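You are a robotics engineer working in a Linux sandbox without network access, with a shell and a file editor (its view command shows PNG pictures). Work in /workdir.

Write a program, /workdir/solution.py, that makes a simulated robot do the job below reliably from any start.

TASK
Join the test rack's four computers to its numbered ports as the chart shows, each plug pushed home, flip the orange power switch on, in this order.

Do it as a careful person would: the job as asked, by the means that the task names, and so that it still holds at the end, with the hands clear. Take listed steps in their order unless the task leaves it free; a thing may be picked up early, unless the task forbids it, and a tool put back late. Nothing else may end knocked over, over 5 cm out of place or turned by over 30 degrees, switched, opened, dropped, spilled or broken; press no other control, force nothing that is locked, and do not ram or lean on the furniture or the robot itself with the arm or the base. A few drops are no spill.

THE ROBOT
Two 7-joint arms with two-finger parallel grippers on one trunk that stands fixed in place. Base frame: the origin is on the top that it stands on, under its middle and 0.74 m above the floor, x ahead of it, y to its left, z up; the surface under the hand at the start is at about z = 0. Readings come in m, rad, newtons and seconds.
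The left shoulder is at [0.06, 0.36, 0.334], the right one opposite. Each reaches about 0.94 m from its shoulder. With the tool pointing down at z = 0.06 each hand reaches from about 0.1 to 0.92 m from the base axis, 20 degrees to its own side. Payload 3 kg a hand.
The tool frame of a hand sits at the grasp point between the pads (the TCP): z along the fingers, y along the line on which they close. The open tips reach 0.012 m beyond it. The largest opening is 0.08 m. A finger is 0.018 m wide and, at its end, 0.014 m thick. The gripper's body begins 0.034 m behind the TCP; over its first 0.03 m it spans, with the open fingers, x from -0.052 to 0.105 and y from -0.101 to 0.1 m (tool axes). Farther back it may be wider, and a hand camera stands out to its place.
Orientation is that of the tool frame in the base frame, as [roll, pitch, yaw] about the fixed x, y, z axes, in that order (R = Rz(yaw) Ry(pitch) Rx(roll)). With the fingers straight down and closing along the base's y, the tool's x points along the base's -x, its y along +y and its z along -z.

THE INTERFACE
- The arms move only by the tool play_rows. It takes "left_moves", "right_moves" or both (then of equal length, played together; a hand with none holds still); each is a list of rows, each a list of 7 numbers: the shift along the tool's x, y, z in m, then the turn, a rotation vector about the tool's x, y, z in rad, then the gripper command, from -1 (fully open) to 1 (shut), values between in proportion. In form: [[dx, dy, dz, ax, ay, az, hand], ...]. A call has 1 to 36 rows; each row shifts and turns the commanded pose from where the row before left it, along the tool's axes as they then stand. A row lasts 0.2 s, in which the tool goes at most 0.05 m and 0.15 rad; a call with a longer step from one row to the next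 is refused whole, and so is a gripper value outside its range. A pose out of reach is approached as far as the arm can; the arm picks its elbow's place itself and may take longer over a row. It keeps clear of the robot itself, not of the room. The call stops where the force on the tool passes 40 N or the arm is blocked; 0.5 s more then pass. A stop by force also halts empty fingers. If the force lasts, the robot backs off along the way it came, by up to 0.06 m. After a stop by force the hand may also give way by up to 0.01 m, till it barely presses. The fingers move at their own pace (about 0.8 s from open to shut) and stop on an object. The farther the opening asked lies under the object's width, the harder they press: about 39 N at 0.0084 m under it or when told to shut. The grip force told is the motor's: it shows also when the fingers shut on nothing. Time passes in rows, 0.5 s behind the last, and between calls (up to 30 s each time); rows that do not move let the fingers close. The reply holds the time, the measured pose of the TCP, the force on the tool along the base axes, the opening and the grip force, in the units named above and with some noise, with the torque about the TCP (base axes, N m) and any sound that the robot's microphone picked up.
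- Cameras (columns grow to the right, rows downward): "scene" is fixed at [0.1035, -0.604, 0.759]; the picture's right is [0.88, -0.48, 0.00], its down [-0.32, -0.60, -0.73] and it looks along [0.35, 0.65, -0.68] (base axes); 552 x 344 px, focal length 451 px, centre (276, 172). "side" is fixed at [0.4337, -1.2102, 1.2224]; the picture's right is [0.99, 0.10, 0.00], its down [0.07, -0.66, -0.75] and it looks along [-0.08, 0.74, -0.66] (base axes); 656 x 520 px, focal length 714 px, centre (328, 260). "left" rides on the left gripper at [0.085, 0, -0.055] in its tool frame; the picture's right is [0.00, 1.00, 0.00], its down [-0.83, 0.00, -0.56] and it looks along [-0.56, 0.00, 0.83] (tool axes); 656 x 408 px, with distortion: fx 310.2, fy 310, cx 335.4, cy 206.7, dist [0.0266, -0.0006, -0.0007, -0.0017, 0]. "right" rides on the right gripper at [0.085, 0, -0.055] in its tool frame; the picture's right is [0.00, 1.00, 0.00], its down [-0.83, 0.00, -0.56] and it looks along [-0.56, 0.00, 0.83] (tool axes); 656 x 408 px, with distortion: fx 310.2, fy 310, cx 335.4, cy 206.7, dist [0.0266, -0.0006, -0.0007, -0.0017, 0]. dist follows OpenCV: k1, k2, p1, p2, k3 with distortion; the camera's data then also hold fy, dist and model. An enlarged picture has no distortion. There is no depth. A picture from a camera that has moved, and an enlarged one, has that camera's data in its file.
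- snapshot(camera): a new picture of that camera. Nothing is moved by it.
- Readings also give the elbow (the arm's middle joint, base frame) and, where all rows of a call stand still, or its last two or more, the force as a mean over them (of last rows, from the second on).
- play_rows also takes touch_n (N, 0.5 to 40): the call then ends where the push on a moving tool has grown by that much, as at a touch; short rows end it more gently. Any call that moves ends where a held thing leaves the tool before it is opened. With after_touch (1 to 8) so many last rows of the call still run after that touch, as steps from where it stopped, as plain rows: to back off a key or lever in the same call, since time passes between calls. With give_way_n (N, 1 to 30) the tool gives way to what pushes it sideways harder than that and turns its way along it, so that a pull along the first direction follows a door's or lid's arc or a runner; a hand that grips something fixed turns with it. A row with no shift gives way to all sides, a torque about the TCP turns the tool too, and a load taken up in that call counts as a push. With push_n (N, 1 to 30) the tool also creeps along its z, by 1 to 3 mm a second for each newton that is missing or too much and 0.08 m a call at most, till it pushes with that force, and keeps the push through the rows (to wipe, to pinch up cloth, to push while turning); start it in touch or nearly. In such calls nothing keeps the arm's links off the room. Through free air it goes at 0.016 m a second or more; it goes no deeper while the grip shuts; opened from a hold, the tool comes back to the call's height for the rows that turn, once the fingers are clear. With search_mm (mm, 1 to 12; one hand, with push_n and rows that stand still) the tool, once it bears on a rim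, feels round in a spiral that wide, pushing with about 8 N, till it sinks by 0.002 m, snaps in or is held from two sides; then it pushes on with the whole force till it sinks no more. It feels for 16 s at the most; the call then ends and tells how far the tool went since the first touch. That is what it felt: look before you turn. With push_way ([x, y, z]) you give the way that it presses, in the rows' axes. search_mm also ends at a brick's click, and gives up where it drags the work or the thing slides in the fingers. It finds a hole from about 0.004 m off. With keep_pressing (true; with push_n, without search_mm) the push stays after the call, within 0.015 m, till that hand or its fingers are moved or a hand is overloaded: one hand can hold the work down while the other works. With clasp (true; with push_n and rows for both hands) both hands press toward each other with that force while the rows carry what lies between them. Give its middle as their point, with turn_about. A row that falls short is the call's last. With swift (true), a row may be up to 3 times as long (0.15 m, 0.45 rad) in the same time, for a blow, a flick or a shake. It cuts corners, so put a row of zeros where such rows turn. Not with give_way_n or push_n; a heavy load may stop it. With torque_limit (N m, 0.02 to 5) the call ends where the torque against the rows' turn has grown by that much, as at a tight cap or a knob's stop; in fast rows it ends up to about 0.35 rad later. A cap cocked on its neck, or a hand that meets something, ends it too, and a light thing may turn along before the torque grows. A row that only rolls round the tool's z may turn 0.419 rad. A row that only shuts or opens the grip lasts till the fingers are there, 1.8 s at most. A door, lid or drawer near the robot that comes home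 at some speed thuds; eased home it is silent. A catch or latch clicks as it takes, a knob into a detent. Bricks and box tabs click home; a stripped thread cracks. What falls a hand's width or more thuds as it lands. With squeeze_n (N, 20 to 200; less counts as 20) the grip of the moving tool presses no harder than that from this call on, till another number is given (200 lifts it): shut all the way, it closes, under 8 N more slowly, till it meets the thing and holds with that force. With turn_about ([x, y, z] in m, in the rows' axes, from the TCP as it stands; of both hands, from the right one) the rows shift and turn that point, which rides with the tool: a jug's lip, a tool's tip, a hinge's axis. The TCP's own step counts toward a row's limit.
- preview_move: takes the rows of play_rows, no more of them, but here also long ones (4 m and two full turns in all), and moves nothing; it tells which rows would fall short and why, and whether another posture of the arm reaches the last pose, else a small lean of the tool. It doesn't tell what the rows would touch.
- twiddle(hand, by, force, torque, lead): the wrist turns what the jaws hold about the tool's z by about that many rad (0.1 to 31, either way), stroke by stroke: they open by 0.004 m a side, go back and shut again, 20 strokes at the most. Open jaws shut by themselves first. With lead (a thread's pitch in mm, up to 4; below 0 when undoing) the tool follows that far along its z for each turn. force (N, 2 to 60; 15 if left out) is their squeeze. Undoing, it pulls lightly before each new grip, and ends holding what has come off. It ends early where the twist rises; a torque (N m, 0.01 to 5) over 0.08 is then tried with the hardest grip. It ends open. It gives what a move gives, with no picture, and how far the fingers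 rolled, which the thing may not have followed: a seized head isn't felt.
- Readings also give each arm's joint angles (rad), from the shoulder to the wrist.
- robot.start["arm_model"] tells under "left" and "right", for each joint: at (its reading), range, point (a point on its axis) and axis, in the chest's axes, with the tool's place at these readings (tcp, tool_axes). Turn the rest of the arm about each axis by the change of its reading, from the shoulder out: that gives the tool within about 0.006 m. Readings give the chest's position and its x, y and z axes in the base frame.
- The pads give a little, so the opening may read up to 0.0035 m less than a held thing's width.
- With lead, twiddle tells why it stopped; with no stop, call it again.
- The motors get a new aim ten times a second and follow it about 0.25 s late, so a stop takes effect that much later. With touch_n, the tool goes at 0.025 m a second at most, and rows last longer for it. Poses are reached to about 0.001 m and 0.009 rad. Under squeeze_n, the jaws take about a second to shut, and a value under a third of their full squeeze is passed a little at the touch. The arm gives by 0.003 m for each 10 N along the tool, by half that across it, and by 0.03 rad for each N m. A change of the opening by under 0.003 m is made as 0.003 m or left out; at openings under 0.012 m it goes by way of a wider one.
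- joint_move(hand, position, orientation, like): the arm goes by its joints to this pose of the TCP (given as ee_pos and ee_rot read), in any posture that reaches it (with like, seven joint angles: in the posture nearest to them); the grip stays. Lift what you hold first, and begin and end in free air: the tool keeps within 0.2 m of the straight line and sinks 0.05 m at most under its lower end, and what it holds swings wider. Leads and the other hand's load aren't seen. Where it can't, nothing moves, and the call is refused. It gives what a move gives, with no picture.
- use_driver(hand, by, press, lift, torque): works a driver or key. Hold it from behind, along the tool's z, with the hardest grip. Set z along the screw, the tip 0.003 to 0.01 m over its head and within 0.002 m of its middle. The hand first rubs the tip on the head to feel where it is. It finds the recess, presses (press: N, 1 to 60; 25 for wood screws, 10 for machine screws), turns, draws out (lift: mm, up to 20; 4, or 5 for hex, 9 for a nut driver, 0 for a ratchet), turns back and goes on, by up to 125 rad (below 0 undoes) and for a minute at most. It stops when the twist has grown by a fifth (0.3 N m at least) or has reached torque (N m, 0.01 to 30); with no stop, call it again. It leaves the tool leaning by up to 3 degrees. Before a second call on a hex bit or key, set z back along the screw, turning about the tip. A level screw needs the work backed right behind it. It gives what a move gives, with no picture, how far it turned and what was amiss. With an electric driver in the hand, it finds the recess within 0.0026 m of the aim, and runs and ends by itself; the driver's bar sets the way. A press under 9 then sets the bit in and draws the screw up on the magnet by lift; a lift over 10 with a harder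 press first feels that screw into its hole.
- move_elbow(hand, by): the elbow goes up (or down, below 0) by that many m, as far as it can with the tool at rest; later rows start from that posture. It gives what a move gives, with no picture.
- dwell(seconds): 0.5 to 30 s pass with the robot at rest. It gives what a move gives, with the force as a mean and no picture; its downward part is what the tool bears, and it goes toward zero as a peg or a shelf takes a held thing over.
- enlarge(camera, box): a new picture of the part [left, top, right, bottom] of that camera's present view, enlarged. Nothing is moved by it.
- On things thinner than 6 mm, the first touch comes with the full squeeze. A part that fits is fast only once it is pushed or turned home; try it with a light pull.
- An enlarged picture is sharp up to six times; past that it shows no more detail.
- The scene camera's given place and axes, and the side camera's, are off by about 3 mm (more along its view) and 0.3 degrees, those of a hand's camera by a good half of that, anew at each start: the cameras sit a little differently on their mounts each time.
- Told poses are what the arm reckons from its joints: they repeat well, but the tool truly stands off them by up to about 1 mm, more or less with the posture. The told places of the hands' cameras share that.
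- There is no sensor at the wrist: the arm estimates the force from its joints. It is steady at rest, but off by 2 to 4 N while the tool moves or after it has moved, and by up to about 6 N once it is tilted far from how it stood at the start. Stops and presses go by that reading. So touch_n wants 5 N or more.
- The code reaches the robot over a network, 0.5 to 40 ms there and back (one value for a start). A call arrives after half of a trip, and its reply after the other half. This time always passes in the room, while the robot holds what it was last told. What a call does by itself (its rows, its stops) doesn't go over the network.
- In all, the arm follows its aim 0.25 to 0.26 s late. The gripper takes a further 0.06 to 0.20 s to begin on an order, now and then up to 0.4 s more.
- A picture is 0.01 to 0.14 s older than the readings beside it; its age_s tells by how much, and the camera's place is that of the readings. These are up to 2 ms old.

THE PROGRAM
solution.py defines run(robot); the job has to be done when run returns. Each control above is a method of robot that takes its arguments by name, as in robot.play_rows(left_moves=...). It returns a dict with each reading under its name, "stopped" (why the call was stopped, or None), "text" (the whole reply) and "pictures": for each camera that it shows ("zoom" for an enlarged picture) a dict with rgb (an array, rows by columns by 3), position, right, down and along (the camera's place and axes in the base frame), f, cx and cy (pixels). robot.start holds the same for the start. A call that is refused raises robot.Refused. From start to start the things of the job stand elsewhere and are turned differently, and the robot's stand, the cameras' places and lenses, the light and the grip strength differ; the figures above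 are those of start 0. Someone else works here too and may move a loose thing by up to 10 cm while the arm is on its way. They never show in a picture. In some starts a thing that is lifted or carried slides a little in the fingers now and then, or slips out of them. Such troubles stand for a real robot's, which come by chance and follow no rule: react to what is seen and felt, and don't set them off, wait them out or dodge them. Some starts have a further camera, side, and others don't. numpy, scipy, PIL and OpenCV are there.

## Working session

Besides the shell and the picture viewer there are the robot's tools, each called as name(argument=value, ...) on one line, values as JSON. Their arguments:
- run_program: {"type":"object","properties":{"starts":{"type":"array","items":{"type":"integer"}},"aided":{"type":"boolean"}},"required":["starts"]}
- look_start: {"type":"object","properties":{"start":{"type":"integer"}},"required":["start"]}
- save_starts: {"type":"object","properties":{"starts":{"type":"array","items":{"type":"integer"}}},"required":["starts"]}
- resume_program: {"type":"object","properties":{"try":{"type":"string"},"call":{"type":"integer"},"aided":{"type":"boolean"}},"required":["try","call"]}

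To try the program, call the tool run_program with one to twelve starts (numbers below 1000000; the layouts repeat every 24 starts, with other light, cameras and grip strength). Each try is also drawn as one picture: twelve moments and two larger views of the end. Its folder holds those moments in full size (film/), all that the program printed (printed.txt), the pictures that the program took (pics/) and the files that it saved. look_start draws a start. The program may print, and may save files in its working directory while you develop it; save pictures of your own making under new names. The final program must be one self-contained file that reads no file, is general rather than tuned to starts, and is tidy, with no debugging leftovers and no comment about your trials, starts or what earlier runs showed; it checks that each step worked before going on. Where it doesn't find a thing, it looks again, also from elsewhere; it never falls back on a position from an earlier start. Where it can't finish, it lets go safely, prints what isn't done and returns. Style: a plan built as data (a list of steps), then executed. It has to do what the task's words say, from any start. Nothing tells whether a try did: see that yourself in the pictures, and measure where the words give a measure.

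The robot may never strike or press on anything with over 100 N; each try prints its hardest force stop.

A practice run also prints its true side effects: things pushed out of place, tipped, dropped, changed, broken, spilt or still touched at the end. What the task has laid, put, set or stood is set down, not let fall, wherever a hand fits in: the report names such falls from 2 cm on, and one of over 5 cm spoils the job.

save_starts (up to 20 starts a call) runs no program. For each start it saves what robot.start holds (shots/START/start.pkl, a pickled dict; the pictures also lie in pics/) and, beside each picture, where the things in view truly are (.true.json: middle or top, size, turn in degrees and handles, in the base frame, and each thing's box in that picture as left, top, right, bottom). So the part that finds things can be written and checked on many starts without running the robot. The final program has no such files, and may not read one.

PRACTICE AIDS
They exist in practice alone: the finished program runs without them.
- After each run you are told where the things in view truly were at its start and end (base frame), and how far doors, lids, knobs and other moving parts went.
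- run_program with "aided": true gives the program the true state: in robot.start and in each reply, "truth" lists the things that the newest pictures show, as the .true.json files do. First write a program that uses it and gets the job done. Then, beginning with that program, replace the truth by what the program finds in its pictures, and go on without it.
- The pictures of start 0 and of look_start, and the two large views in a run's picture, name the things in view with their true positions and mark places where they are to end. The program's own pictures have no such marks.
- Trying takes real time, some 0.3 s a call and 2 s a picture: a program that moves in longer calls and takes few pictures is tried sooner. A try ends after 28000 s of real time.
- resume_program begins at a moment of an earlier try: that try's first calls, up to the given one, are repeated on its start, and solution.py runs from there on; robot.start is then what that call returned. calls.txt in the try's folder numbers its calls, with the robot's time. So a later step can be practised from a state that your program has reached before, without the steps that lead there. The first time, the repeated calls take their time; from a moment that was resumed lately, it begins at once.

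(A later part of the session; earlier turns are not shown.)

```bash
cd /workdir; cat src/d_rack.py src/e_plug.py
```

```text
def colour_maps(rgb):
    """For each lead's colour, how surely each pixel has it (0 to 1)."""
    image = cv2.GaussianBlur(rgb.astype(np.float32), (0, 0), 0.6)
    some = image[::4, ::4].reshape(-1, 3) + 1
    grey = some[(some.min(1) > 0.7 * some.max(1)) & (some.max(1) > 30)]
    if len(grey):
        image /= np.median(grey / grey.mean(1, keepdims=True), axis=0)
    hue, saturation, value = cv2.split(cv2.cvtColor(image, cv2.COLOR_RGB2HSV))
    maps = {}
    for name, own in LEAD_HUES.items():
        vivid = saturation * value / (value + 12) * np.clip((22 - abs((hue - own + 180) % 360 - 180)) / 6, 0, 1)
        full = np.maximum(cv2.dilate(vivid, np.ones((7, 7), np.uint8)), 0.45)
        maps[name] = np.clip((vivid / full - 0.33) / 0.45, 0, 1)
    return maps


def paleness(rgb):
    return np.sqrt(rgb.min(2).astype(np.float32))


def frame_pattern(sideways, scale):
    """How jack frames at these places look on the rack's face, at so many m a pixel."""
    size = np.array([2 * max(abs(sideways)) + 0.025, 0.019]) // scale
    across, down = [(np.arange(4 * n) - (4 * n - 1) / 2) * scale / 4 for n in size]
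    across, down = abs(across[:, None] + sideways).min(1), abs(down)[:, None]
    frames = [(across < half[0]) & (down < half[1]) for half in (FRAME_OUTER, FRAME_INNER)]
    pattern = (frames[0] & ~frames[1]).astype(np.float32)
    return cv2.GaussianBlur(cv2.resize(pattern, size.astype(int), interpolation=cv2.INTER_AREA), (0, 0), 0.8)


class Rack:
    """The rack's place: the middle of its face at table height, and its heading."""

    def __init__(self, origin, heading):
        self.origin, self.heading = origin, heading
        self.axes = turn([0, 0, heading])
        self.inward, self.left = self.axes.T[:2]

    def point(self, depth, sideways, height):
        return self.origin + np.stack(np.broadcast_arrays(depth, sideways, height), -1) @ self.axes.T

    def local(self, points):
        """Depth behind the face (below 0 in front of it), distance to the left, height."""
        return (points - self.origin) @ self.axes

    def jack(self, number):
        return self.point(0, JACK_SIDEWAYS[number], JACK_HEIGHT)

    def match(self, view, image, middle, pattern, scale, reach):
        """Score and place of the pattern on the face, within reach (across, up) of a point."""
        margin = (np.array(reach) / scale).astype(int)
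        face = view.flatten(image, middle, -self.left, -UP, pattern.shape[::-1] + 2 * margin, scale)
        score, where = best_match(cv2.matchTemplate(face, pattern, cv2.TM_CCOEFF_NORMED))
        if where is None:
            return 0.0, middle
        across, down = (where - margin) * scale
        return score, middle - across * self.left - down * UP

    def spot_jacks(self, view):
        """The pixel of each jack that shows near its expected place."""
        pale, pattern = paleness(view.rgb), frame_pattern(np.zeros(1), 2.5e-4)
        matches = {number: self.match(view, pale, self.jack(number), pattern, 2.5e-4, (0.008, 0.008))
                   for number in range(len(JACK_SIDEWAYS)) if view.shows(self.jack(number), 20)}
        return {number: view.pixels(place) for number, (score, place) in matches.items() if score > 0.55}

    def loop_area(self, jacks):
        """Points of the table over which a lead hangs once it joins these two jacks."""
        middle, half = JACK_SIDEWAYS[list(jacks)].mean(), np.ptp(JACK_SIDEWAYS[list(jacks)]) / 2 + 0.02
        angle, share = np.reshape(np.meshgrid(np.linspace(0, np.pi, 41), np.linspace(0, 1, 9)), (2, -1))
        return self.point(-LOOP_REACH * np.sin(angle), middle + share * half * np.cos(angle), 0)


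def find_rack(view):
    """Search the picture for the row of ten jacks."""
    pale, pattern, found = paleness(view.rgb), frame_pattern(JACK_SIDEWAYS, 0.0015), []
    for heading, distance in product(np.linspace(-0.15, 0.15, 11), np.arange(0.1, 0.36, 0.004)):
        rack = Rack(view.place * [1, 1, 0] + distance * level(heading), heading)
        score, middle = rack.match(view, pale, rack.point(0, 0, JACK_HEIGHT), pattern, 0.0015, (0.2, 0.004))
        found.append((score, Rack(middle * [1, 1, 0], heading)))
    score, rack = max(found, key=lambda item: item[0])
    return rack if score > 0.4 and len(rack.spot_jacks(view)) >= 6 else None


def fit_rack(rack, camera, shots):
    """Fit the rack's place and the camera's to the jacks seen from several poses of the tool."""
    def placed(unknowns):
        return Rack(np.r_[unknowns[:2], 0], unknowns[2])

    def misses(unknowns):
        return [camera.view(*pose).pixels(placed(unknowns).jack(number)) - pixel
                for pose, seen in shots for number, pixel in seen.items()]

    return placed(camera.adjust(misses, [*rack.origin[:2], rack.heading]))


def glyph(patch):
    """The pale sign nearest the middle of a dark patch, cropped and scaled for comparison."""
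    rows, columns = patch.shape
    core = patch[rows // 4:-rows // 4, columns // 4:-columns // 4]
    dark, light = np.percentile(core, [10, 95])
    _, labels, boxes, middles = cv2.connectedComponentsWithStats((patch > (dark + light) / 2).astype(np.uint8))
    signs = [n for n, (left, top, width, height, _) in enumerate(boxes)
             if n and height > rows / 5 and min(left, top, columns - left - width, rows - top - height) > 0]
    if not signs:
        raise Trouble("a label cannot be read")
    sign = min(signs, key=lambda n: np.hypot(*(middles[n] - [columns / 2, rows / 2])))
    left, top, width, height, _ = boxes[sign]
    shape = (labels[top:top + height, left:left + width] == sign).astype(np.float32)
    shape = cv2.GaussianBlur(cv2.resize(shape, (24, 32), interpolation=cv2.INTER_AREA), (0, 0), 1.2).ravel()
    shape -= shape.mean()
    return shape / (np.linalg.norm(shape) + 1e-6)


def rack_label(view, rack, number):
    middle = rack.point(0, JACK_SIDEWAYS[number], LABEL_HEIGHT)
    return glyph(view.flatten(paleness(view.rgb), middle, -rack.left, -UP, (104, 104), 2.5e-4))


def chart_lines(view, rack):
    """Pixels of the left and right end of each coloured line on the chart, the top one first."""
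    lines = {}
    for name, colour in colour_maps(view.rgb).items():
        count, labels, boxes, _ = cv2.connectedComponentsWithStats((colour > 0.5).astype(np.uint8))
        for part in sorted(range(1, count), key=lambda n: -boxes[n, 4])[:4]:
            pixels = np.argwhere(labels == part)[:, ::-1].astype(float)
            middle = pixels.mean(0)
            along, across = np.linalg.eigh(np.cov(pixels.T, bias=True))[1].T[::-1]
            spread = (pixels - middle) @ along
            ends = [middle + end * along for end in (spread.min(), spread.max())]
            if np.ptp(spread) > max(60, 40 * np.std((pixels - middle) @ across)):
                lines[name] = sorted(ends, key=lambda end: -view.ray(end) @ rack.left)
                break
    if len(lines) < len(LEAD_HUES):
        raise Trouble("the chart's lines are not all in view")
    return dict(sorted(lines.items(), key=lambda line: -view.ray(np.mean(line[1], 0))[2]))


def read_chart(view, rack, labels):
    """For each lead's colour, the jacks (computer, port) whose labels stand at its line's ends."""
    lines = chart_lines(view, rack)
    corners = np.array([[end, row] for row in range(len(lines)) for end in (0, 1)], float)
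    ends = np.reshape(list(lines.values()), (-1, 2))
    mapping = cv2.findHomography(corners, ends)[0]
    if mapping is None or abs(cv2.perspectiveTransform(corners[None], mapping)[0] - ends).max() > 6:
        raise Trouble("a part of the chart is hidden")
    tile = np.stack(np.meshgrid(np.linspace(-0.12, 0.12, 96), np.linspace(-0.45, 0.45, 96)), -1)
    pale = paleness(view.rgb)
    columns = [np.array([glyph(sample(pale, cv2.perspectiveTransform(tile + [across, row], mapping)))
                         for row in range(len(lines))]) @ np.transpose(labels) for across in (-0.115, 1.115)]
    columns.sort(key=lambda likeness: -likeness[:, COMPUTER_JACKS].max(1).sum())
    chosen = []
    for likeness, jacks in zip(columns, (COMPUTER_JACKS, PORT_JACKS)):
        rows, best = linear_sum_assignment(likeness[:, jacks], maximize=True)
        if likeness[:, jacks][rows, best].min() < 0.75:
            raise Trouble("the chart's signs are not clear")
        chosen.append([jacks[n] for n in best])
    return dict(zip(lines, zip(*chosen)))


def plug_points():
    """Points (ahead, left, up) on a plug's coloured part, and ones just off it."""
    ring = np.array([[1, 0], [0.9, 0.9], [0, 1], [-0.9, 0.9], [-1, 0], [-0.9, -0.9], [0, -1], [0.9, -0.9]])
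    sections = [(9.3, 6.4, 5.5), (7, 6.5, 5.5), (3, 6.5, 5.5), (-2, 6.5, 5.5), (-7, 6.5, 5.5), (-10.5, 6.4, 5.4),
                (-14, 4.5, 4), (-17, 2.9, 2.9), (-20, 2.5, 2.5), (-23, 2, 2)]
    on = [[ahead, *(point * (wide, high))] for ahead, wide, high in sections for point in ring
          if ahead < 0 or point[1] >= 0]
    off = [[ahead, left, 4] for ahead in (14.5, 16.5, 19, 22) for left in (-5, -1, 1, 5)]
    off += [[ahead, side * left, 0] for ahead, left in ((5, 14), (-5, 14), (-19, 9), (-23, 8)) for side in (1, -1)]
    return np.array(on) * 1e-3, np.array(off) * 1e-3


ON_PLUG, OFF_PLUG = plug_points()


@dataclass(eq=False)
class Plug:
    """A loose plug, how well it fits the picture, and points of the table on which other leads lie."""
    colour: str
    place: np.ndarray
    heading: float
    score: float = 0.0
    cables: np.ndarray = field(default_factory=NOWHERE.copy)

    def points(self, ahead, left=0.0):
        ahead, left = np.broadcast_arrays(ahead, left)
        return self.place + np.stack([ahead, left, 0 * ahead], -1) @ turn([0, 0, self.heading]).T

    def outline(self, cable=0.01):
        ahead = np.arange(NOSE_TIP, PLUG_TAIL - cable, -0.004)
        half = np.interp(ahead, [PLUG_TAIL, TAPER_END, BOOT_REAR], [0.003, 0.004, PLUG_WIDTH / 2])
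        return np.vstack([self.points(ahead, half), self.points(ahead, -half)])

    def finger_room(self, ahead=-0.003, opening=0.025, skew=0.0):
        """Points of the table under fingers that stand open round the plug."""
        along, out = np.reshape(np.meshgrid(np.linspace(-1, 1, 5) * FINGER_HALF_WIDTH,
                                            opening / 2 + np.linspace(0, FINGER_THICKNESS, 4)), (2, -1))
        hand = replace(self, place=self.points(ahead), heading=self.heading + skew)
        return np.vstack([hand.points(along, out), hand.points(along, -out)])

    def shifted(self, shift):
        return replace(self, place=self.place + shift)

    def pushed(self, shift):
        """The plug after a push; one from the side swings it at the end of its cable."""
        sideways = shift @ level(self.heading + np.pi / 2)
        if abs(sideways) < 0.6 * np.linalg.norm(shift):
            return self.shifted(shift)
        heading = self.heading + shift @ shift / sideways / SWING_RADIUS
        return replace(self, place=self.points(-SWING_RADIUS) + SWING_RADIUS * level(heading), heading=heading)

    def touches(self, points, cable=0.0):
        """Whether the plug, or so much of its cable, is at any of these points."""
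        return self.distance(points, cable).min() < PLUG_GAP

    def crowds(self, other):
        """Whether either plug lies where the other one, or the fingers round it, have to be."""
        return any(first.touches(np.vstack([second.outline(), second.finger_room()]))
                   for first, second in ((self, other), (other, self)))

    def beside(self, other):
        """How far the other plug lies to the left, across the mean of both headings."""
        return (other.place - self.place) @ level(self.heading + wrapped(other.heading - self.heading) / 2 + np.pi / 2)

    def overlaps(self, other):
        return np.mean(self.distance(other.points(np.linspace(TAPER_END, BOOT_FRONT, 10))) < 0.002) > 0.25

    def distance(self, points, cable=0.0):
        ahead, left, _ = ((points - self.place) @ turn([0, 0, self.heading])).T
        half = np.interp(ahead, [TAPER_END, BOOT_REAR], [0.004, PLUG_WIDTH / 2])
        return np.maximum(np.maximum(ahead - NOSE_TIP, PLUG_TAIL - cable - ahead), abs(left) - half)


class Sight:
    """What a picture tells about the leads."""

    def __init__(self, view):
        self.view, self.colours = view, colour_maps(view.rgb)
        self.any_lead = np.maximum.reduce(list(self.colours.values()))

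    def cover(self, points):
        return self.view.sample(self.any_lead, points)

    def likeness(self, colour, places, axes):
        """How well a plug of that colour fits the picture at each pose; other leads may cross it."""
        own = self.colours[colour]
        on, off = [self.view.pixels(places[:, None] + points @ np.swapaxes(axes, -1, -2))
                   for points in (ON_PLUG, OFF_PLUG)]
        return (0.4 * sample(own, on) + 0.6 * sample(self.any_lead, on)).mean(1) - 0.6 * sample(own, off).mean(1)

    def fit(self, plug):
        """The best fitting level pose near a plug's."""
        grid = np.stack(np.meshgrid(*[np.linspace(-1, 1, 5)] * 3), -1).reshape(-1, 3)
        for reach in (0.003, 0.0015, 0.0007):
            places, headings = plug.place + reach * grid * [1, 1, 0], plug.heading + 50 * reach * grid[:, 2]
            scores = self.likeness(plug.colour, places, Rotation.from_rotvec(np.outer(headings, UP)).as_matrix())
            best = scores.argmax()
            plug = Plug(plug.colour, places[best], wrapped(headings[best]), scores[best])
        return plug

    def guesses(self, colour, places):
        """Distinct poses at these places that a plug of that colour may have."""
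        headings, found = np.linspace(-np.pi, np.pi, 36, endpoint=False), []
        scores = np.array([self.likeness(colour, places, turn(heading * UP)[None]) for heading in headings])
        while len(found) < 10 and scores.max() > 0.5:
            row, column = np.unravel_index(scores.argmax(), scores.shape)
            found.append(self.fit(Plug(colour, places[column], headings[row])))
            scores[np.outer(abs(wrapped(headings - headings[row])) < 0.8,
                            np.linalg.norm(places - places[column], axis=1) < 0.009)] = 0
        return found

    def plugs(self, rack, seated):
        """The loose plugs on the table in front of the rack; seated maps jacks to colours."""
        table = rack.point(np.arange(-0.38, 0, 0.001)[:, None], np.arange(-0.3, 0.3, 0.001), PLUG_HEIGHT / 2)
        thickness = cv2.distanceTransform((self.cover(table) > 0.4).astype(np.uint8), cv2.DIST_L2, 5)
        table, thick, found = table[::3, ::3], thickness[::3, ::3] > 3.5, []
        for colour, own in self.colours.items():
            places = table[thick & (self.view.sample(own, table) > 0.3)]
            jacks = [jack for jack in seated if seated[jack] == colour]
            for jack in jacks:
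                boot = rack.jack(jack) - 0.018 * rack.inward
                places = places[np.linalg.norm(self.view.on_plane(boot - self.view.place, table[0, 0], UP) - places,
                                               axis=1) > 0.022]
            guesses = self.guesses(colour, places) if len(places) else []
            groups = [group for count in range(3 - len(jacks)) for group in combinations(guesses, count)
                      if not any(first.overlaps(second) for first, second in combinations(group, 2))]
            found += max(groups, key=lambda group: sum(plug.score - 0.62 for plug in group))
        leads = table[self.cover(table) > 0.5]
        for plug in found:
            itself = (plug.distance(leads, 0.03) < 0.005) & (self.view.sample(self.colours[plug.colour], leads) > 0.3)
            plug.cables = leads[~itself]
        return found

    def lies_on_top(self, first, second):
        """Whether the lead runs unbroken from one of its plugs to the other, so that none lies across it."""
        lead = np.pad(self.colours[first.colour] > 0.3, 1, constant_values=True)
        parts = cv2.connectedComponents(lead.astype(np.uint8))[1][1:-1, 1:-1]
        (left, top), (right, bottom) = self.view.pixels([first.place, second.place]).round().astype(int)
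        return parts[top, left] == parts[bottom, right] > 0

    def standing_out(self, colour, rack, jack):
        """How far the plug in a jack is from being home; None if there is none."""
        shifts = np.arange(-0.004, 0.016, 0.0005)
        places = rack.point(SEATED_DEPTH - NOSE_TIP - shifts, JACK_SIDEWAYS[jack], JACK_HEIGHT)
        scores = cv2.GaussianBlur(self.likeness(colour, places, rack.axes[None]), (0, 0), 1)
        return shifts[scores.argmax()] if scores.max() > 0.6 else None


def shows_gold(view, middle, axes):
    """Whether the picture has the warm colour of contacts on a plug's nose."""
    return gold(view, middle, axes) > 0.07

def gold(view, middle, axes):
    nose = view.flatten(view.rgb.astype(np.float32), middle + axes @ CONTACTS, axes[:, 1], axes[:, 0], (88, 24), 2.5e-4)
    red, _, blue = cv2.split(cv2.GaussianBlur(nose, (0, 0), 2))
    warmth = (red - blue) / (red + blue + 10)
    warmth -= np.percentile(warmth, 30)
    return np.mean((0.04 < warmth) & (warmth < 0.35))


def spot_contacts(view, near):
    """Middle of a held plug's eight gold contacts and their length in pixels; or None."""
    red, _, blue = cv2.split(cv2.GaussianBlur(view.rgb.astype(np.float32), (0, 0), 0.8))
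    pitch = CONTACT_PITCH * view.focal[0] / ((near - view.place) @ view.axes[2])
    stripes = np.gradient(red - blue, axis=1)
    half = np.array([9, 16]) * pitch
    (left, top), (right, bottom) = np.maximum(0, view.pixels(near) + [-half, half]).astype(int)
    window = np.clip(stripes[top:bottom, left:right], -12, 12)
    columns, rows = np.meshgrid(*[np.arange(-int(reach * pitch), int(reach * pitch) + 1) for reach in (5, 2.2)])
    if np.any(np.less(window.shape, np.add(columns.shape, 3))):
        return None
    length = abs(np.diff(view.pixels([near, near + CONTACT_LENGTH * level(0)])[:, 1]))

    def match(spacing, slope):
        across, down = columns / spacing, rows - slope * columns
        pattern = np.sin(2 * np.pi * across) * (abs(across) < 4) * np.clip(length / 2 - abs(down) + 0.5, 0, 1)
        return best_match(cv2.matchTemplate(window, pattern.astype(np.float32), cv2.TM_CCOEFF_NORMED))

    shape = max(product(pitch * np.linspace(0.88, 1.12, 9), (-0.12, 0, 0.12)), key=lambda values: match(*values)[0])
    simplex = shape + np.diag([0.02 * pitch, 0.05, 0])[:, :2]
    spacing, slope = minimize(lambda values: -match(*values)[0], shape, method="Nelder-Mead",
                              options=dict(initial_simplex=simplex, xatol=0.005, fatol=1e-4)).x
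    score, where = match(spacing, slope)
    if score < 0.6 or where is None:
        return None
    middle = where + [left + columns.max(), top + rows.max()]
    across, down = np.meshgrid(np.arange(-4, 4, 0.125) * spacing, np.arange(-4.5 * pitch, 4.5 * pitch, 0.1))
    patch = sample(stripes, middle + np.stack([across, down + slope * across], -1))
    strength = abs(patch @ np.exp(2j * np.pi * across[0] / spacing))
    striped = down[strength > strength.max() / 2, 0]
    middle[1] += striped.mean()
    first, last = [view.ray(middle + side * spacing * np.array([1, slope])) for side in (-0.5, 0.5)]
    return view.place + CONTACT_PITCH / np.linalg.norm(last - first) * view.ray(middle), 0.1 * len(striped)


def held_plug(view, colour, middle, axes):
    """Middle and axes (ahead, left, up) of a held plug, near the given ones; None if its contacts do not show."""
    sight, seen = Sight(view), spot_contacts(view, middle + axes @ CONTACTS)
    if seen is None:
        return None
    contacts, length = seen
    poses = np.array([axes @ turn([0, pitch, 0]) for pitch in np.linspace(-0.6, 0.6, 121)])
    lengths = np.ptp([view.pixels(contacts + end * CONTACT_LENGTH * poses[:, :, 0])[:, 1] for end in (-0.5, 0.5)], 0)
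    axes = poses[np.argmax(sight.likeness(colour, contacts - poses @ CONTACTS, poses) - 0.05 * abs(lengths - length))]
    expected = middle + axes @ CONTACTS
    if abs(contacts[2] - expected[2]) < 0.002:
        contacts = view.on_plane(contacts - view.place, (contacts + expected) / 2, UP)
    return contacts - axes @ CONTACTS, axes
```

```bash
cd /workdir; cat src/f_room.py
```

```text
class Room:
    """Boxes that the hand has to keep off, as (low corner, high corner) in the rack's axes."""

    def __init__(self, rack, seated=(), known=True):
        self.rack = rack
        boxes = [([-0.003, -0.26, -1], [0.2, 0.26, 0.025]), ([0, -0.25, -1], [0.2, 0.25, RACK_TOP]),
                 ([0.012, -0.11, -1], [0.2, 0.11, SWITCH_TOP]), ([0.14, -1, -1], [1, 1, 0.38]),
                 ([-1, -1, -1], [1, -0.33, 0.055]), ([-1, 0.33, -1], [1, 1, 0.055])]
        for jack in seated:
            sideways = JACK_SIDEWAYS[jack]
            boxes.append(([-0.036, sideways - 0.007, 0.03], [0, sideways + 0.007, JACK_HEIGHT + 0.006]))
        if not known:
            boxes.append(([-1, -1, -1], [1, 1, 0.12]))
        self.low, self.high = np.swapaxes(boxes, 0, 1)

    def clearance(self, place, axes, opening):
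        """Least distance from the hand to the boxes, and from its body to what lies on the table."""
        points = self.rack.local(place + np.vstack([HAND_BODY, finger_points(opening)]) @ axes.T)
        boxes = np.maximum(self.low - points[:, None], points[:, None] - self.high).max(2).min()
        return min(boxes, points[:len(HAND_BODY), 2].min() - PLUG_HEIGHT)


@dataclass
class Grasp:
    """How the hand takes a plug: its turn against the plug's heading, its lean, and the fingers' place."""
    skew: float
    tilt: float
    roll: float
    ahead: float
    opening: float
    camera_ahead: bool

    @property
    def serves_to_plug_in(self):
        """The nose stands free of the fingers, and the camera sees its contacts."""
        return self.ahead < 0.005 and (self.camera_ahead or self.tilt - 30 * self.ahead < 0.36)

    def axes(self, heading, roll=0.0):
        return tool_axes(heading, self.tilt, roll) @ turn(np.pi * self.camera_ahead * UP)

    def pose(self, plug):
        axes = self.axes(plug.heading + self.skew, self.roll)
        tips = (finger_points(self.opening) @ axes.T)[:, 2].min()
        height = max(0.0165, 0.002 - tips)
        return plug.points(self.ahead) * [1, 1, 0] + height * UP - 0.008 * axes[:, 2] * [1, 1, 0], axes

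    def margins(self, plug, others, room):
        """How far the fingers stay from other plugs, and the hand from the room."""
        fingers = plug.finger_room(self.ahead, self.opening, self.skew)
        return (min((other.distance(fingers).min() for other in others if other is not plug), default=1.0),
                room.clearance(*self.pose(plug), self.opening))

    def snags(self, plug):
        """How many points of other leads lie where the fingers come down and close."""
        ahead, left, _ = abs((plug.cables - plug.points(self.ahead)) @ turn([0, 0, plug.heading + self.skew])).T
        return np.sum((ahead < FINGER_HALF_WIDTH + 0.001) & (left < self.opening / 2 + 0.008))

    def penalty(self, plug, others, room):
        """Grows for a leaning or turned hand and for fingers near other leads; infinite if it cannot be."""
        gap, clear = self.margins(plug, others, room)
        if gap < 0.002 or clear < 0.003:
            return np.inf
        return (16 * self.skew ** 2 + 4 * (self.tilt - 0.1) ** 2 + 4 * abs(self.roll) + 0.7 * self.camera_ahead
                + 100 * abs(self.ahead + 0.003) + 100 * max(0, 0.025 - self.opening)
                + 300 * max(0, PLUG_GAP - gap) + 200 * max(0, 0.006 - clear) + min(4, 0.3 * self.snags(plug)))


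GRASPS = [Grasp(skew, tilt, roll, ahead, opening + 0.02 * abs(skew), camera_ahead)
          for skew in (0, 0.2, -0.2, 0.4, -0.4) for tilt in (0.05, 0.25, 0.45) for roll in (0, 0.12, -0.12)
          for ahead in (-0.003, -0.007, 0.001, 0.009, 0.02) for opening in (0.025, 0.021)
          for camera_ahead in (False, True) if ahead < 0.005 or (abs(skew) < 0.3 and tilt < 0.3)]


def possible_grasps(plug, plugs, room):
    """(penalty, grasp) of all grasps for which there is room, the best first."""
    near = [other for other in plugs if other is not plug and np.linalg.norm(other.place - plug.place) < 0.07]
    plug = replace(plug, cables=plug.cables[plug.distance(plug.cables) < 0.04])
    rated = [(grasp.penalty(plug, near, room), grasp) for grasp in GRASPS]
    return sorted((item for item in rated if item[0] < np.inf), key=lambda item: item[0])


def least_penalty(plug, plugs, room, to_plug_in=False):
    return min((penalty for penalty, grasp in possible_grasps(plug, plugs, room)
                if grasp.serves_to_plug_in or not to_plug_in), default=np.inf)


def near_rack(plug, room):
    """Whether the hand is too wide to take the plug where it lies, even with nothing else about."""
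    return least_penalty(replace(plug, cables=NOWHERE), [], room) > 0.45


def within_reach(plug, rack):
    depth, sideways, _ = rack.local(plug.place)
    return WORK_DEPTHS[0] < depth < WORK_DEPTHS[1] and abs(sideways) < 0.22 and np.hypot(*plug.place[:2]) > 0.16


def passes(plug, moved, other):
    """Whether moving a plug takes it up to or across one that lies alongside."""
    before = plug.beside(other)
    return np.cos(other.heading - plug.heading) > 0 and np.sign(before) * moved.beside(other) < min(0.025, abs(before))


def free_places(plug, plugs, rack, keep_clear, other_end):
    """The plug at places off those points to which it could be carried, the best first."""
    others, rated = [other for other in plugs if other is not plug], []
    for ahead, left in product(np.arange(-0.06, 0.15, 0.008), np.arange(-0.12, 0.125, 0.008)):
        moved = replace(plug, place=plug.points(ahead, left))
        if (within_reach(moved, rack) and np.linalg.norm(moved.place - other_end) < LEAD_SPAN
                and not moved.touches(keep_clear, 0.02)
                and not any(moved.crowds(other) for other in others if np.linalg.norm(other.place - moved.place) < 0.07)):
            passed = [other.colour for other in others if passes(plug, moved, other)]
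            if plug.colour not in passed:
                rated.append((np.hypot(ahead, left) + max(0, -ahead) + 0.15 * moved.touches(keep_clear, 0.11)
                              + 0.06 * len(passed) + 0.008 * np.sum(moved.distance(plug.cables) < 0.014), moved))
    return [moved for _, moved in sorted(rated, key=lambda item: item[0])]


def open_spot(plug, plugs, rack):
    """A place before the middle of the rack, far from other plugs, at which to turn a plug over."""
    def merit(spot):
        gaps = [other.distance(spot, 0.05) for other in plugs if other is not plug]
        return min([0.05, *gaps]) - 0.1 * np.linalg.norm(spot - plug.place)

    spots = [rack.point(depth, sideways, 0) for depth in (-0.125, -0.15) for sideways in np.linspace(-0.1, 0.06, 9)]
    return max((spot for spot in spots if -0.03 < spot[1] < 0.11), key=merit)


def rolled_pose(spot, heading, grasp, roll, gap):
    """Pose of a hand over a spot, rolled so, with its body that far from the table."""
    axes = grasp.axes(heading, roll)
    return np.r_[spot[:2], gap - (HAND_BODY @ axes.T)[:, 2].min()], axes


@dataclass
class Stroke:
    """The shut fingers are set down behind a plug, or on it where they do not fit, and drawn back."""
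    cost: float
    first: tuple
    last: tuple
    on_top: bool = False
    swept: object = None
    blockers: tuple = ()


def edge_pose(point, height, heading, tilt):
    """Pose of the shut hand whose fingers' lowest edge lies over that point."""
    axes = tool_axes(heading, tilt)
    return np.r_[point[:2], height] - axes @ [FINGER_HALF_WIDTH, 0, FINGER_TIP], axes


def tips_are_free(edge, heading, plugs, travel=0.0):
    """Whether the shut fingers keep off those plugs, as they stand with their edge there and are drawn back."""
    ahead, left = np.meshgrid(np.arange(2 * FINGER_HALF_WIDTH, -travel - 0.001, -0.003),
                              np.linspace(-1, 1, 7) * FINGER_THICKNESS)
    tips = edge + ahead[..., None] * level(heading) + left[..., None] * level(heading + np.pi / 2)
    return all(plug.distance(tips).min() > 0.002 for plug in plugs)


def raking_strokes(plug, plugs, room):
    """The strokes that bring a plug within the hand's reach."""
    others = [other for other in plugs if other is not plug]
    for heading in room.rack.heading + 0.2 * np.arange(-15, 16):
        frame, ahead = turn([0, 0, heading]), level(heading)
        length = next((length for length in np.arange(0.018, 0.15, 0.003)
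                       if within_reach(plug.pushed(-length * ahead), room.rack)), None)
        if length is None:
            continue
        way = [plug.pushed(-part * ahead) for part in np.linspace(0.008, length, 12)]
        swept = np.vstack([moved.outline(0.06) for moved in way] + [way[-1].finger_room()])
        blockers = tuple(other for other in others if other.touches(swept, 0.1))
        for lane in (0, 0.009, -0.009):
            middle = plug.points(-0.002) + lane * frame[:, 1]
            outline = (plug.outline() - middle) @ frame
            behind = outline[abs(outline[:, 1]) < FINGER_THICKNESS + 0.002, 0].max()
            for lack, tilt in product((0, 0.0015, 0.003, 0.005, 0.008, 0.011, 0.014), (0.1, 0.3, 0.5)):
                edge = middle + (behind + 0.004 + 0.005 * tilt - lack) * ahead
                first = edge_pose(edge, HOOK_HEIGHT, heading, tilt)
                if ((lack < 0.004 or tilt > 0.2) and room.clearance(*first, 0) > 0.002
                        and tips_are_free(edge, heading, others)):
                    last = edge_pose(middle + (min(behind, 0.009) - length) * ahead, 0.005, heading,
                                     max(0.1, tilt - 7 * length))
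                    cost = (20 * length + 4 * np.cos(heading - plug.heading) ** 2 + 20 * abs(lane) + 300 * lack
                            + 0.5 * len(blockers) + (heading - room.rack.heading) ** 2)
                    yield Stroke(cost, first, last, lack > 0.002, swept, blockers)
                    break


def parting_strokes(plug, plugs, room):
    """The strokes that push a plug back by its nose, out from beside its neighbours."""
    others, travel = [other for other in plugs if other is not plug], 0.045
    for lane, camera_ahead in product((0, 0.011, -0.011, 0.016, -0.016), (False, True)):
        edges = plug.points([NOSE_TIP + 0.005, NOSE_TIP + 0.005 - travel], lane)
        poses = [edge_pose(edge, 0.005, plug.heading, 0.05) for edge in edges]
        first, last = [(place, axes @ turn(np.pi * camera_ahead * UP)) for place, axes in poses]
        if (tips_are_free(edges[0], plug.heading, others, travel)
                and min(room.clearance(*pose, 0) for pose in (first, last)) > 0.002):
            yield Stroke(50 * abs(lane), first, last)
```

```bash
cd /workdir; sed -n 1,280p src/g_job.py
```

```text
class Job:
    """What is known of the bench, and the steps that work on it."""

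    def __init__(self, robot):
        readings = dict(robot.start)
        self.arms = [Arm(robot, readings, side) for side in ("right", "left")]
        self.arm, self.rack, self.sight = self.arms[0], None, None
        self.wiring, self.seated = {}, {}
        self.set_down_at, self.carried_to, self.roll_sense = None, [], {}
        self.failures = 0

    @property
    def room(self):
        if self.rack is None:
            return Room(Rack(np.array([0.38, 0.0, 0.0]), 0.0), known=False)
        return Room(self.rack, self.seated)

    def use(self, arm):
        if arm is not self.arm:
            self.park()
            self.arm = arm

    def park(self, arm=None):
        arm = arm or self.arm
        arm.travel(np.array([0.45, 0.36 * arm.linkage.sign, 0.5]), tool_axes(0), self.room)

    def get_ready(self):
        """Draw both hands back from whatever stands ahead."""
        for arm in self.arms:
            arm.line(np.r_[0.44, arm.place[1:]], step=0.04)
        self.park(self.arms[1])

    # Looking

    def locate_rack(self):
        """Search for the rack, then measure it from both sides and from the middle."""
        arm, self.rack = self.arm, None
        for sideways in (0.05, 0.15, -0.05, 0.25):
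            arm.travel(np.array([0.29, sideways, 0.17]), tool_axes(0, 0.25), self.room)
            view = arm.look()
            self.rack = find_rack(view)
            if self.rack:
                break
        else:
            raise Trouble("the rack's jacks are not to be seen")
        shots = [((arm.place, arm.axes), self.rack.spot_jacks(view))]
        for depth, sideways, height in ((-0.1, 0.14, 0.125), (-0.1, -0.14, 0.125), (-0.14, 0, 0.2)):
            self.face_rack(depth, sideways, height)
            shots.append(((arm.place, arm.axes), self.rack.spot_jacks(arm.look())))
        self.rack = fit_rack(self.rack, arm.camera, shots)

    def face_rack(self, depth, sideways, height):
        self.arm.set_opening(0.08)
        self.arm.travel(self.rack.point(depth, sideways, height), tool_axes(self.rack.heading, 0.25), self.room)

    def read_wiring(self):
        """Read the rack's labels and find them at the ends of the chart's lines; list short links first."""
        arm, rack, labels = self.arm, self.rack, []
        self.face_rack(-0.125, 0, 0.17 + 0.01 * self.failures)
        for jacks in (COMPUTER_JACKS[:2], PORT_JACKS, COMPUTER_JACKS[2:]):
            view = arm.look_closer(rack.point(0, JACK_SIDEWAYS[list(jacks)].mean(), 0.058), 240)
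            labels += [rack_label(view, rack, jack) for jack in jacks]
        sideways, height = ((-0.04, 0.45), (-0.12, 0.47), (0.04, 0.47), (-0.04, 0.5))[self.failures % 4]
        arm.travel(rack.point(-0.055, sideways, height), tool_axes(rack.heading, 0.35), self.room)
        wiring = read_chart(arm.look(), rack, labels)
        self.wiring = dict(sorted(wiring.items(), key=lambda lead: np.ptp(JACK_SIDEWAYS[list(lead[1])])))

    def loose_plugs(self, colours):
        """Look down on the table, from several places if need be, till the loose plugs of those colours show."""
        wanted = sum(2 - list(self.seated.values()).count(colour) for colour in colours)
        best = (-1, None, [])
        self.let_go()
        for depth, sideways in np.roll([(-0.1, 0), (-0.13, -0.1), (-0.13, 0.1), (-0.06, 0)], -self.failures, 0):
            self.arm.travel(self.rack.point(depth, sideways, 0.27), tool_axes(self.rack.heading, -0.42), self.room)
            self.arm.set_opening(0.08)
            sight = Sight(self.arm.look())
            plugs = sight.plugs(self.rack, self.seated)
            best = max(best, (sum(plug.colour in colours for plug in plugs), sight, plugs), key=lambda item: item[0])
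            if best[0] >= wanted:
                break
        _, self.sight, plugs = best
        return sorted(plugs, key=lambda plug: -self.rack.local(plug.place)[0])

    # Moving loose plugs

    def make_room(self):
        """Draw away the plugs that lie so near the rack that the hand cannot take them."""
        for _ in range(20):
            plugs = self.loose_plugs(self.wiring)
            near = [plug for plug in plugs if near_rack(plug, self.room)]
            if not near:
                return
            if not any(self.shift(plug, plugs) for plug in near):
                raise Trouble(f"the fingers cannot get at a {near[0].colour} plug")

    def shift(self, plug, plugs, keep_clear=NOWHERE, waiting=()):
        """Move a plug toward a free place off those points, or first one in its way; tells whether any was moved."""
        if least_penalty(plug, plugs, self.room) < 1 and self.carry(plug, plugs, keep_clear):
            return True
        if not near_rack(plug, self.room):
            bunch = [other for other in plugs if other is not plug and other.crowds(plug)]
            if (any(self.carry(member, plugs, keep_clear) for member in (plug, *bunch))
                    or bunch and self.rake([stroke for member in (plug, *bunch)
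                                            for stroke in parting_strokes(member, plugs, self.room)])):
                return True
            if waiting:
                return False

        def clear_way(stroke):
            return any(self.shift(other, plugs, np.vstack([keep_clear, stroke.swept]), (*waiting, plug))
                       for other in stroke.blockers if other not in waiting and not self.just_carried(other))

        return self.rake(raking_strokes(plug, plugs, self.room), clear_way)

    def just_carried(self, plug):
        return any(np.linalg.norm(plug.place - place) < 0.025 for place in self.carried_to)

    def rake(self, strokes, clear_way=lambda stroke: False):
        """Make the easiest of those strokes, unless its way is cleared instead; tells whether there was one."""
        ways = [(*self.easiest(stroke.first, stroke.last, stroke.cost), stroke)
                for stroke in sorted(strokes, key=lambda stroke: stroke.cost)[:8]]
        cost, arm, postures, stroke = min(ways, key=lambda way: way[0], default=[np.inf] * 4)
        if cost < np.inf and not clear_way(stroke):
            self.use(arm)
            self.draw_back(stroke, postures[0])
        return cost < np.inf

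    def easiest(self, first, last, penalty, arms=None, limit=np.inf):
        """(cost, arm, postures) of the easiest way from one pose to another; none over the limit is sought."""
        ways = []
        for arm in arms or self.arms:
            extra = penalty + 2 * (arm.side == "left") + 0.5 * (arm is not self.arm)
            cost, postures = arm.linkage.chain(first, last, limit - extra)
            ways.append((cost + extra, arm, postures))
        return min(ways, key=lambda way: way[0])

    def draw_back(self, stroke, posture):
        arm, (first, axes), (last, last_axes) = self.arm, stroke.first, stroke.last
        back = (last - first) * [1, 1, 0] / np.linalg.norm((last - first)[:2])
        self.carried_to = []
        arm.set_opening(0)
        arm.travel(raised(first + 0.02 * back), axes, self.room, like=posture)
        arm.line(first + 0.014 * UP, step=0.012)
        if arm.line(first, step=0.002, touch_n=6)["stopped"] and arm.place[2] > first[2] + 0.002:
            if not stroke.on_top:
                raise Trouble("something is in the fingers' way")
            arm.line(arm.aim - 0.002 * UP)
            last, last_axes = arm.aim + 0.024 * back, axes
        arm.line(last, last_axes, step=0.005, touch_n=15)
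        arm.line(arm.aim - 0.004 * back + 0.004 * UP)
        arm.line(raised(arm.aim))

    def carry(self, plug, plugs, keep_clear):
        """Carry a plug to a free place, if the hand can take it; tells whether it did."""
        if not possible_grasps(plug, plugs, self.room):
            return False
        ends = [other.place for other in plugs if other.colour == plug.colour and other is not plug]
        ends += [self.rack.jack(jack) for jack in self.wiring[plug.colour]]
        leads = list(self.wiring)
        loops = [self.rack.loop_area(self.wiring[colour]) for colour in leads[:leads.index(plug.colour)]]
        for avoided, limit in ((np.vstack([keep_clear, *loops]), 4), (keep_clear, 4), (keep_clear, 12)):
            places = free_places(plug, plugs, self.rack, avoided, ends[0])
            for shift in [moved.place - plug.place for moved in places[:40:8]]:
                way = self.best_way(plug, plugs, lambda grasp: grasp.pose(plug.shifted(shift)), limit=limit)
                if way:
                    self.take(plug, *way)
                    self.set_down_at = self.set_down_at[0] + shift, self.set_down_at[1]
                    self.carried_to.append(plug.place + shift)
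                    self.let_go()
                    return True
        return False

    def best_way(self, plug, plugs, goal, arms=None, limit=np.inf):
        """The easiest way to take a plug to the pose that goal gives for a grasp: (arm, postures, grasp) or None."""
        best, tried = None, set()
        for penalty, grasp in possible_grasps(plug, plugs, self.room):
            kind, last = (grasp.skew, grasp.tilt, grasp.roll, grasp.camera_ahead), goal(grasp)
            if penalty + 0.8 < limit and kind not in tried and last is not None:
                tried.add(kind)
                cost, arm, postures = self.easiest(grasp.pose(plug), last, penalty, arms, limit - 0.3)
                if cost < limit:
                    best, limit = (arm, postures, grasp), cost
        return best

    def take(self, plug, arm, postures, grasp):
        """Look at a plug from close above, grip it by its sides and lift it."""
        self.use(arm)
        place, axes = grasp.pose(plug)
        arm.set_opening(grasp.opening)
        arm.travel(raised(place), axes, self.room, like=postures[0])
        plugs = Sight(arm.look()).plugs(self.rack, self.seated)
        seen = next((other for other in plugs if other.colour == plug.colour
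                     and np.linalg.norm(other.place - plug.place) < 0.008
                     and abs(wrapped(other.heading - plug.heading)) < 0.3), None)
        if seen is None or min(grasp.margins(seen, [other for other in plugs if other.score > 0.85], self.room)) < 0:
            raise Trouble(f"the {plug.colour} plug does not lie as it was seen")
        place, axes = grasp.pose(seen)
        arm.line(place + 0.03 * UP, axes, step=0.012)
        arm.line(place + 0.014 * UP, step=0.008)
        if arm.line(place, step=0.003, touch_n=7)["stopped"] and arm.place[2] > place[2] + 0.003:
            raise Trouble(f"something is in the fingers' way at the {plug.colour} plug")
        self.set_down_at = arm.place, axes
        arm.set_opening(0)
        arm.line(raised(place), step=0.012)
        if not 0.006 < arm.opening < 0.019:
            raise Trouble(f"the {plug.colour} plug is not held well")

    def let_go(self):
        """Set a held plug down on its place, and lift the hand."""
        arm = self.arm
        if self.set_down_at is not None and arm.opening > 0.002:
            place, axes = self.set_down_at
            arm.line(raised(arm.aim), step=0.01)
            try:
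                arm.travel(raised(place), axes, self.room, slack=0.015)
            except Trouble:
                depth, sideways, _ = self.rack.local(arm.aim)
                place = self.rack.point(min(depth, WORK_DEPTHS[1]), sideways, place[2])
                arm.line(raised(place))
            arm.line(place + 0.022 * UP, step=0.012)
            arm.line(place, step=0.003, touch_n=6)
            arm.set_opening(arm.opening + 0.008)
            arm.line(arm.aim + 0.014 * UP)
            arm.set_opening(0.036)
        self.set_down_at = None
        if arm.place[2] < CARRY_HEIGHT - 0.003:
            arm.line(raised(arm.aim), step=0.01)

    # Plugging in

    def hand_at(self, jack, grasp, depth, height):
        return self.rack.point(depth, JACK_SIDEWAYS[jack], height), grasp.axes(self.rack.heading)

    def end_for(self, colour, jack, plugs):
        """The loose plug that can go to a jack without crossing its lead's other end."""
        own = [plug for plug in plugs if plug.colour == colour]
        if not own:
            raise Trouble(f"no loose {colour} plug is to be seen")
        return own[-1] if (own[0].beside(own[-1]) > 0) == (jack == min(self.wiring[colour])) else own[0]

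    def way_to(self, jack, plug, plugs, limit=np.inf):
        return self.best_way(plug, plugs, lambda grasp: (
            self.hand_at(jack, grasp, -0.015, 0.058) if grasp.serves_to_plug_in else None), limit=limit)

    def choose_plug(self, colour, jack):
        """The plug for a jack, all loose plugs and the way to bring it there; moves what hinders that."""
        loop, self.carried_to = self.rack.loop_area(self.wiring[colour]), []
        for count in range(8):
            plugs = self.loose_plugs([colour])
            plug = self.end_for(colour, jack, plugs)
            if colour in self.seated.values() and not self.failures and count < 3 and any(
                    self.carry(other, plugs, loop) for other in plugs
                    if other.colour != colour and other.touches(loop) and not self.just_carried(other)
                    and least_penalty(other, plugs, self.room) < 1):
                continue
            if self.failures == 3 and count == 0 and self.rake(raking_strokes(plug, plugs, self.room)):
                continue
            way = self.way_to(jack, plug, plugs)
            cramped = not way or least_penalty(plug, plugs, self.room, True) > 2 + 2 * len(self.carried_to)
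            if (cramped or self.failures == 2 and count == 0) and self.shift(plug, plugs, plug.outline()):
                continue
            if not way:
                break
            return plug, plugs, way
        raise Trouble(f"the hand cannot take a {colour} plug")

    def plug_in_early(self, colour, jack):
        """Plug in an end that lies ready, unless that disturbs other leads or bars the way to a plug."""
        plugs = self.loose_plugs(self.wiring)
        own, plug = [plug for plug in plugs if plug.colour == colour], self.end_for(colour, jack, plugs)
        room, lane = Room(self.rack, [*self.seated, jack]), self.rack.jack(jack) - 0.05 * self.rack.inward
        barred = any(other.distance(lane) < 0.03 or not any(raking_strokes(other, [], room))
                     for other in plugs if other is not plug and near_rack(other, room))
        if len(own) == 2 and self.sight.lies_on_top(*own) and not barred and not self.failures:
            way = self.way_to(jack, plug, plugs, limit=4.5)
            if way:
                self.bring(jack, plug, plugs, way)
```

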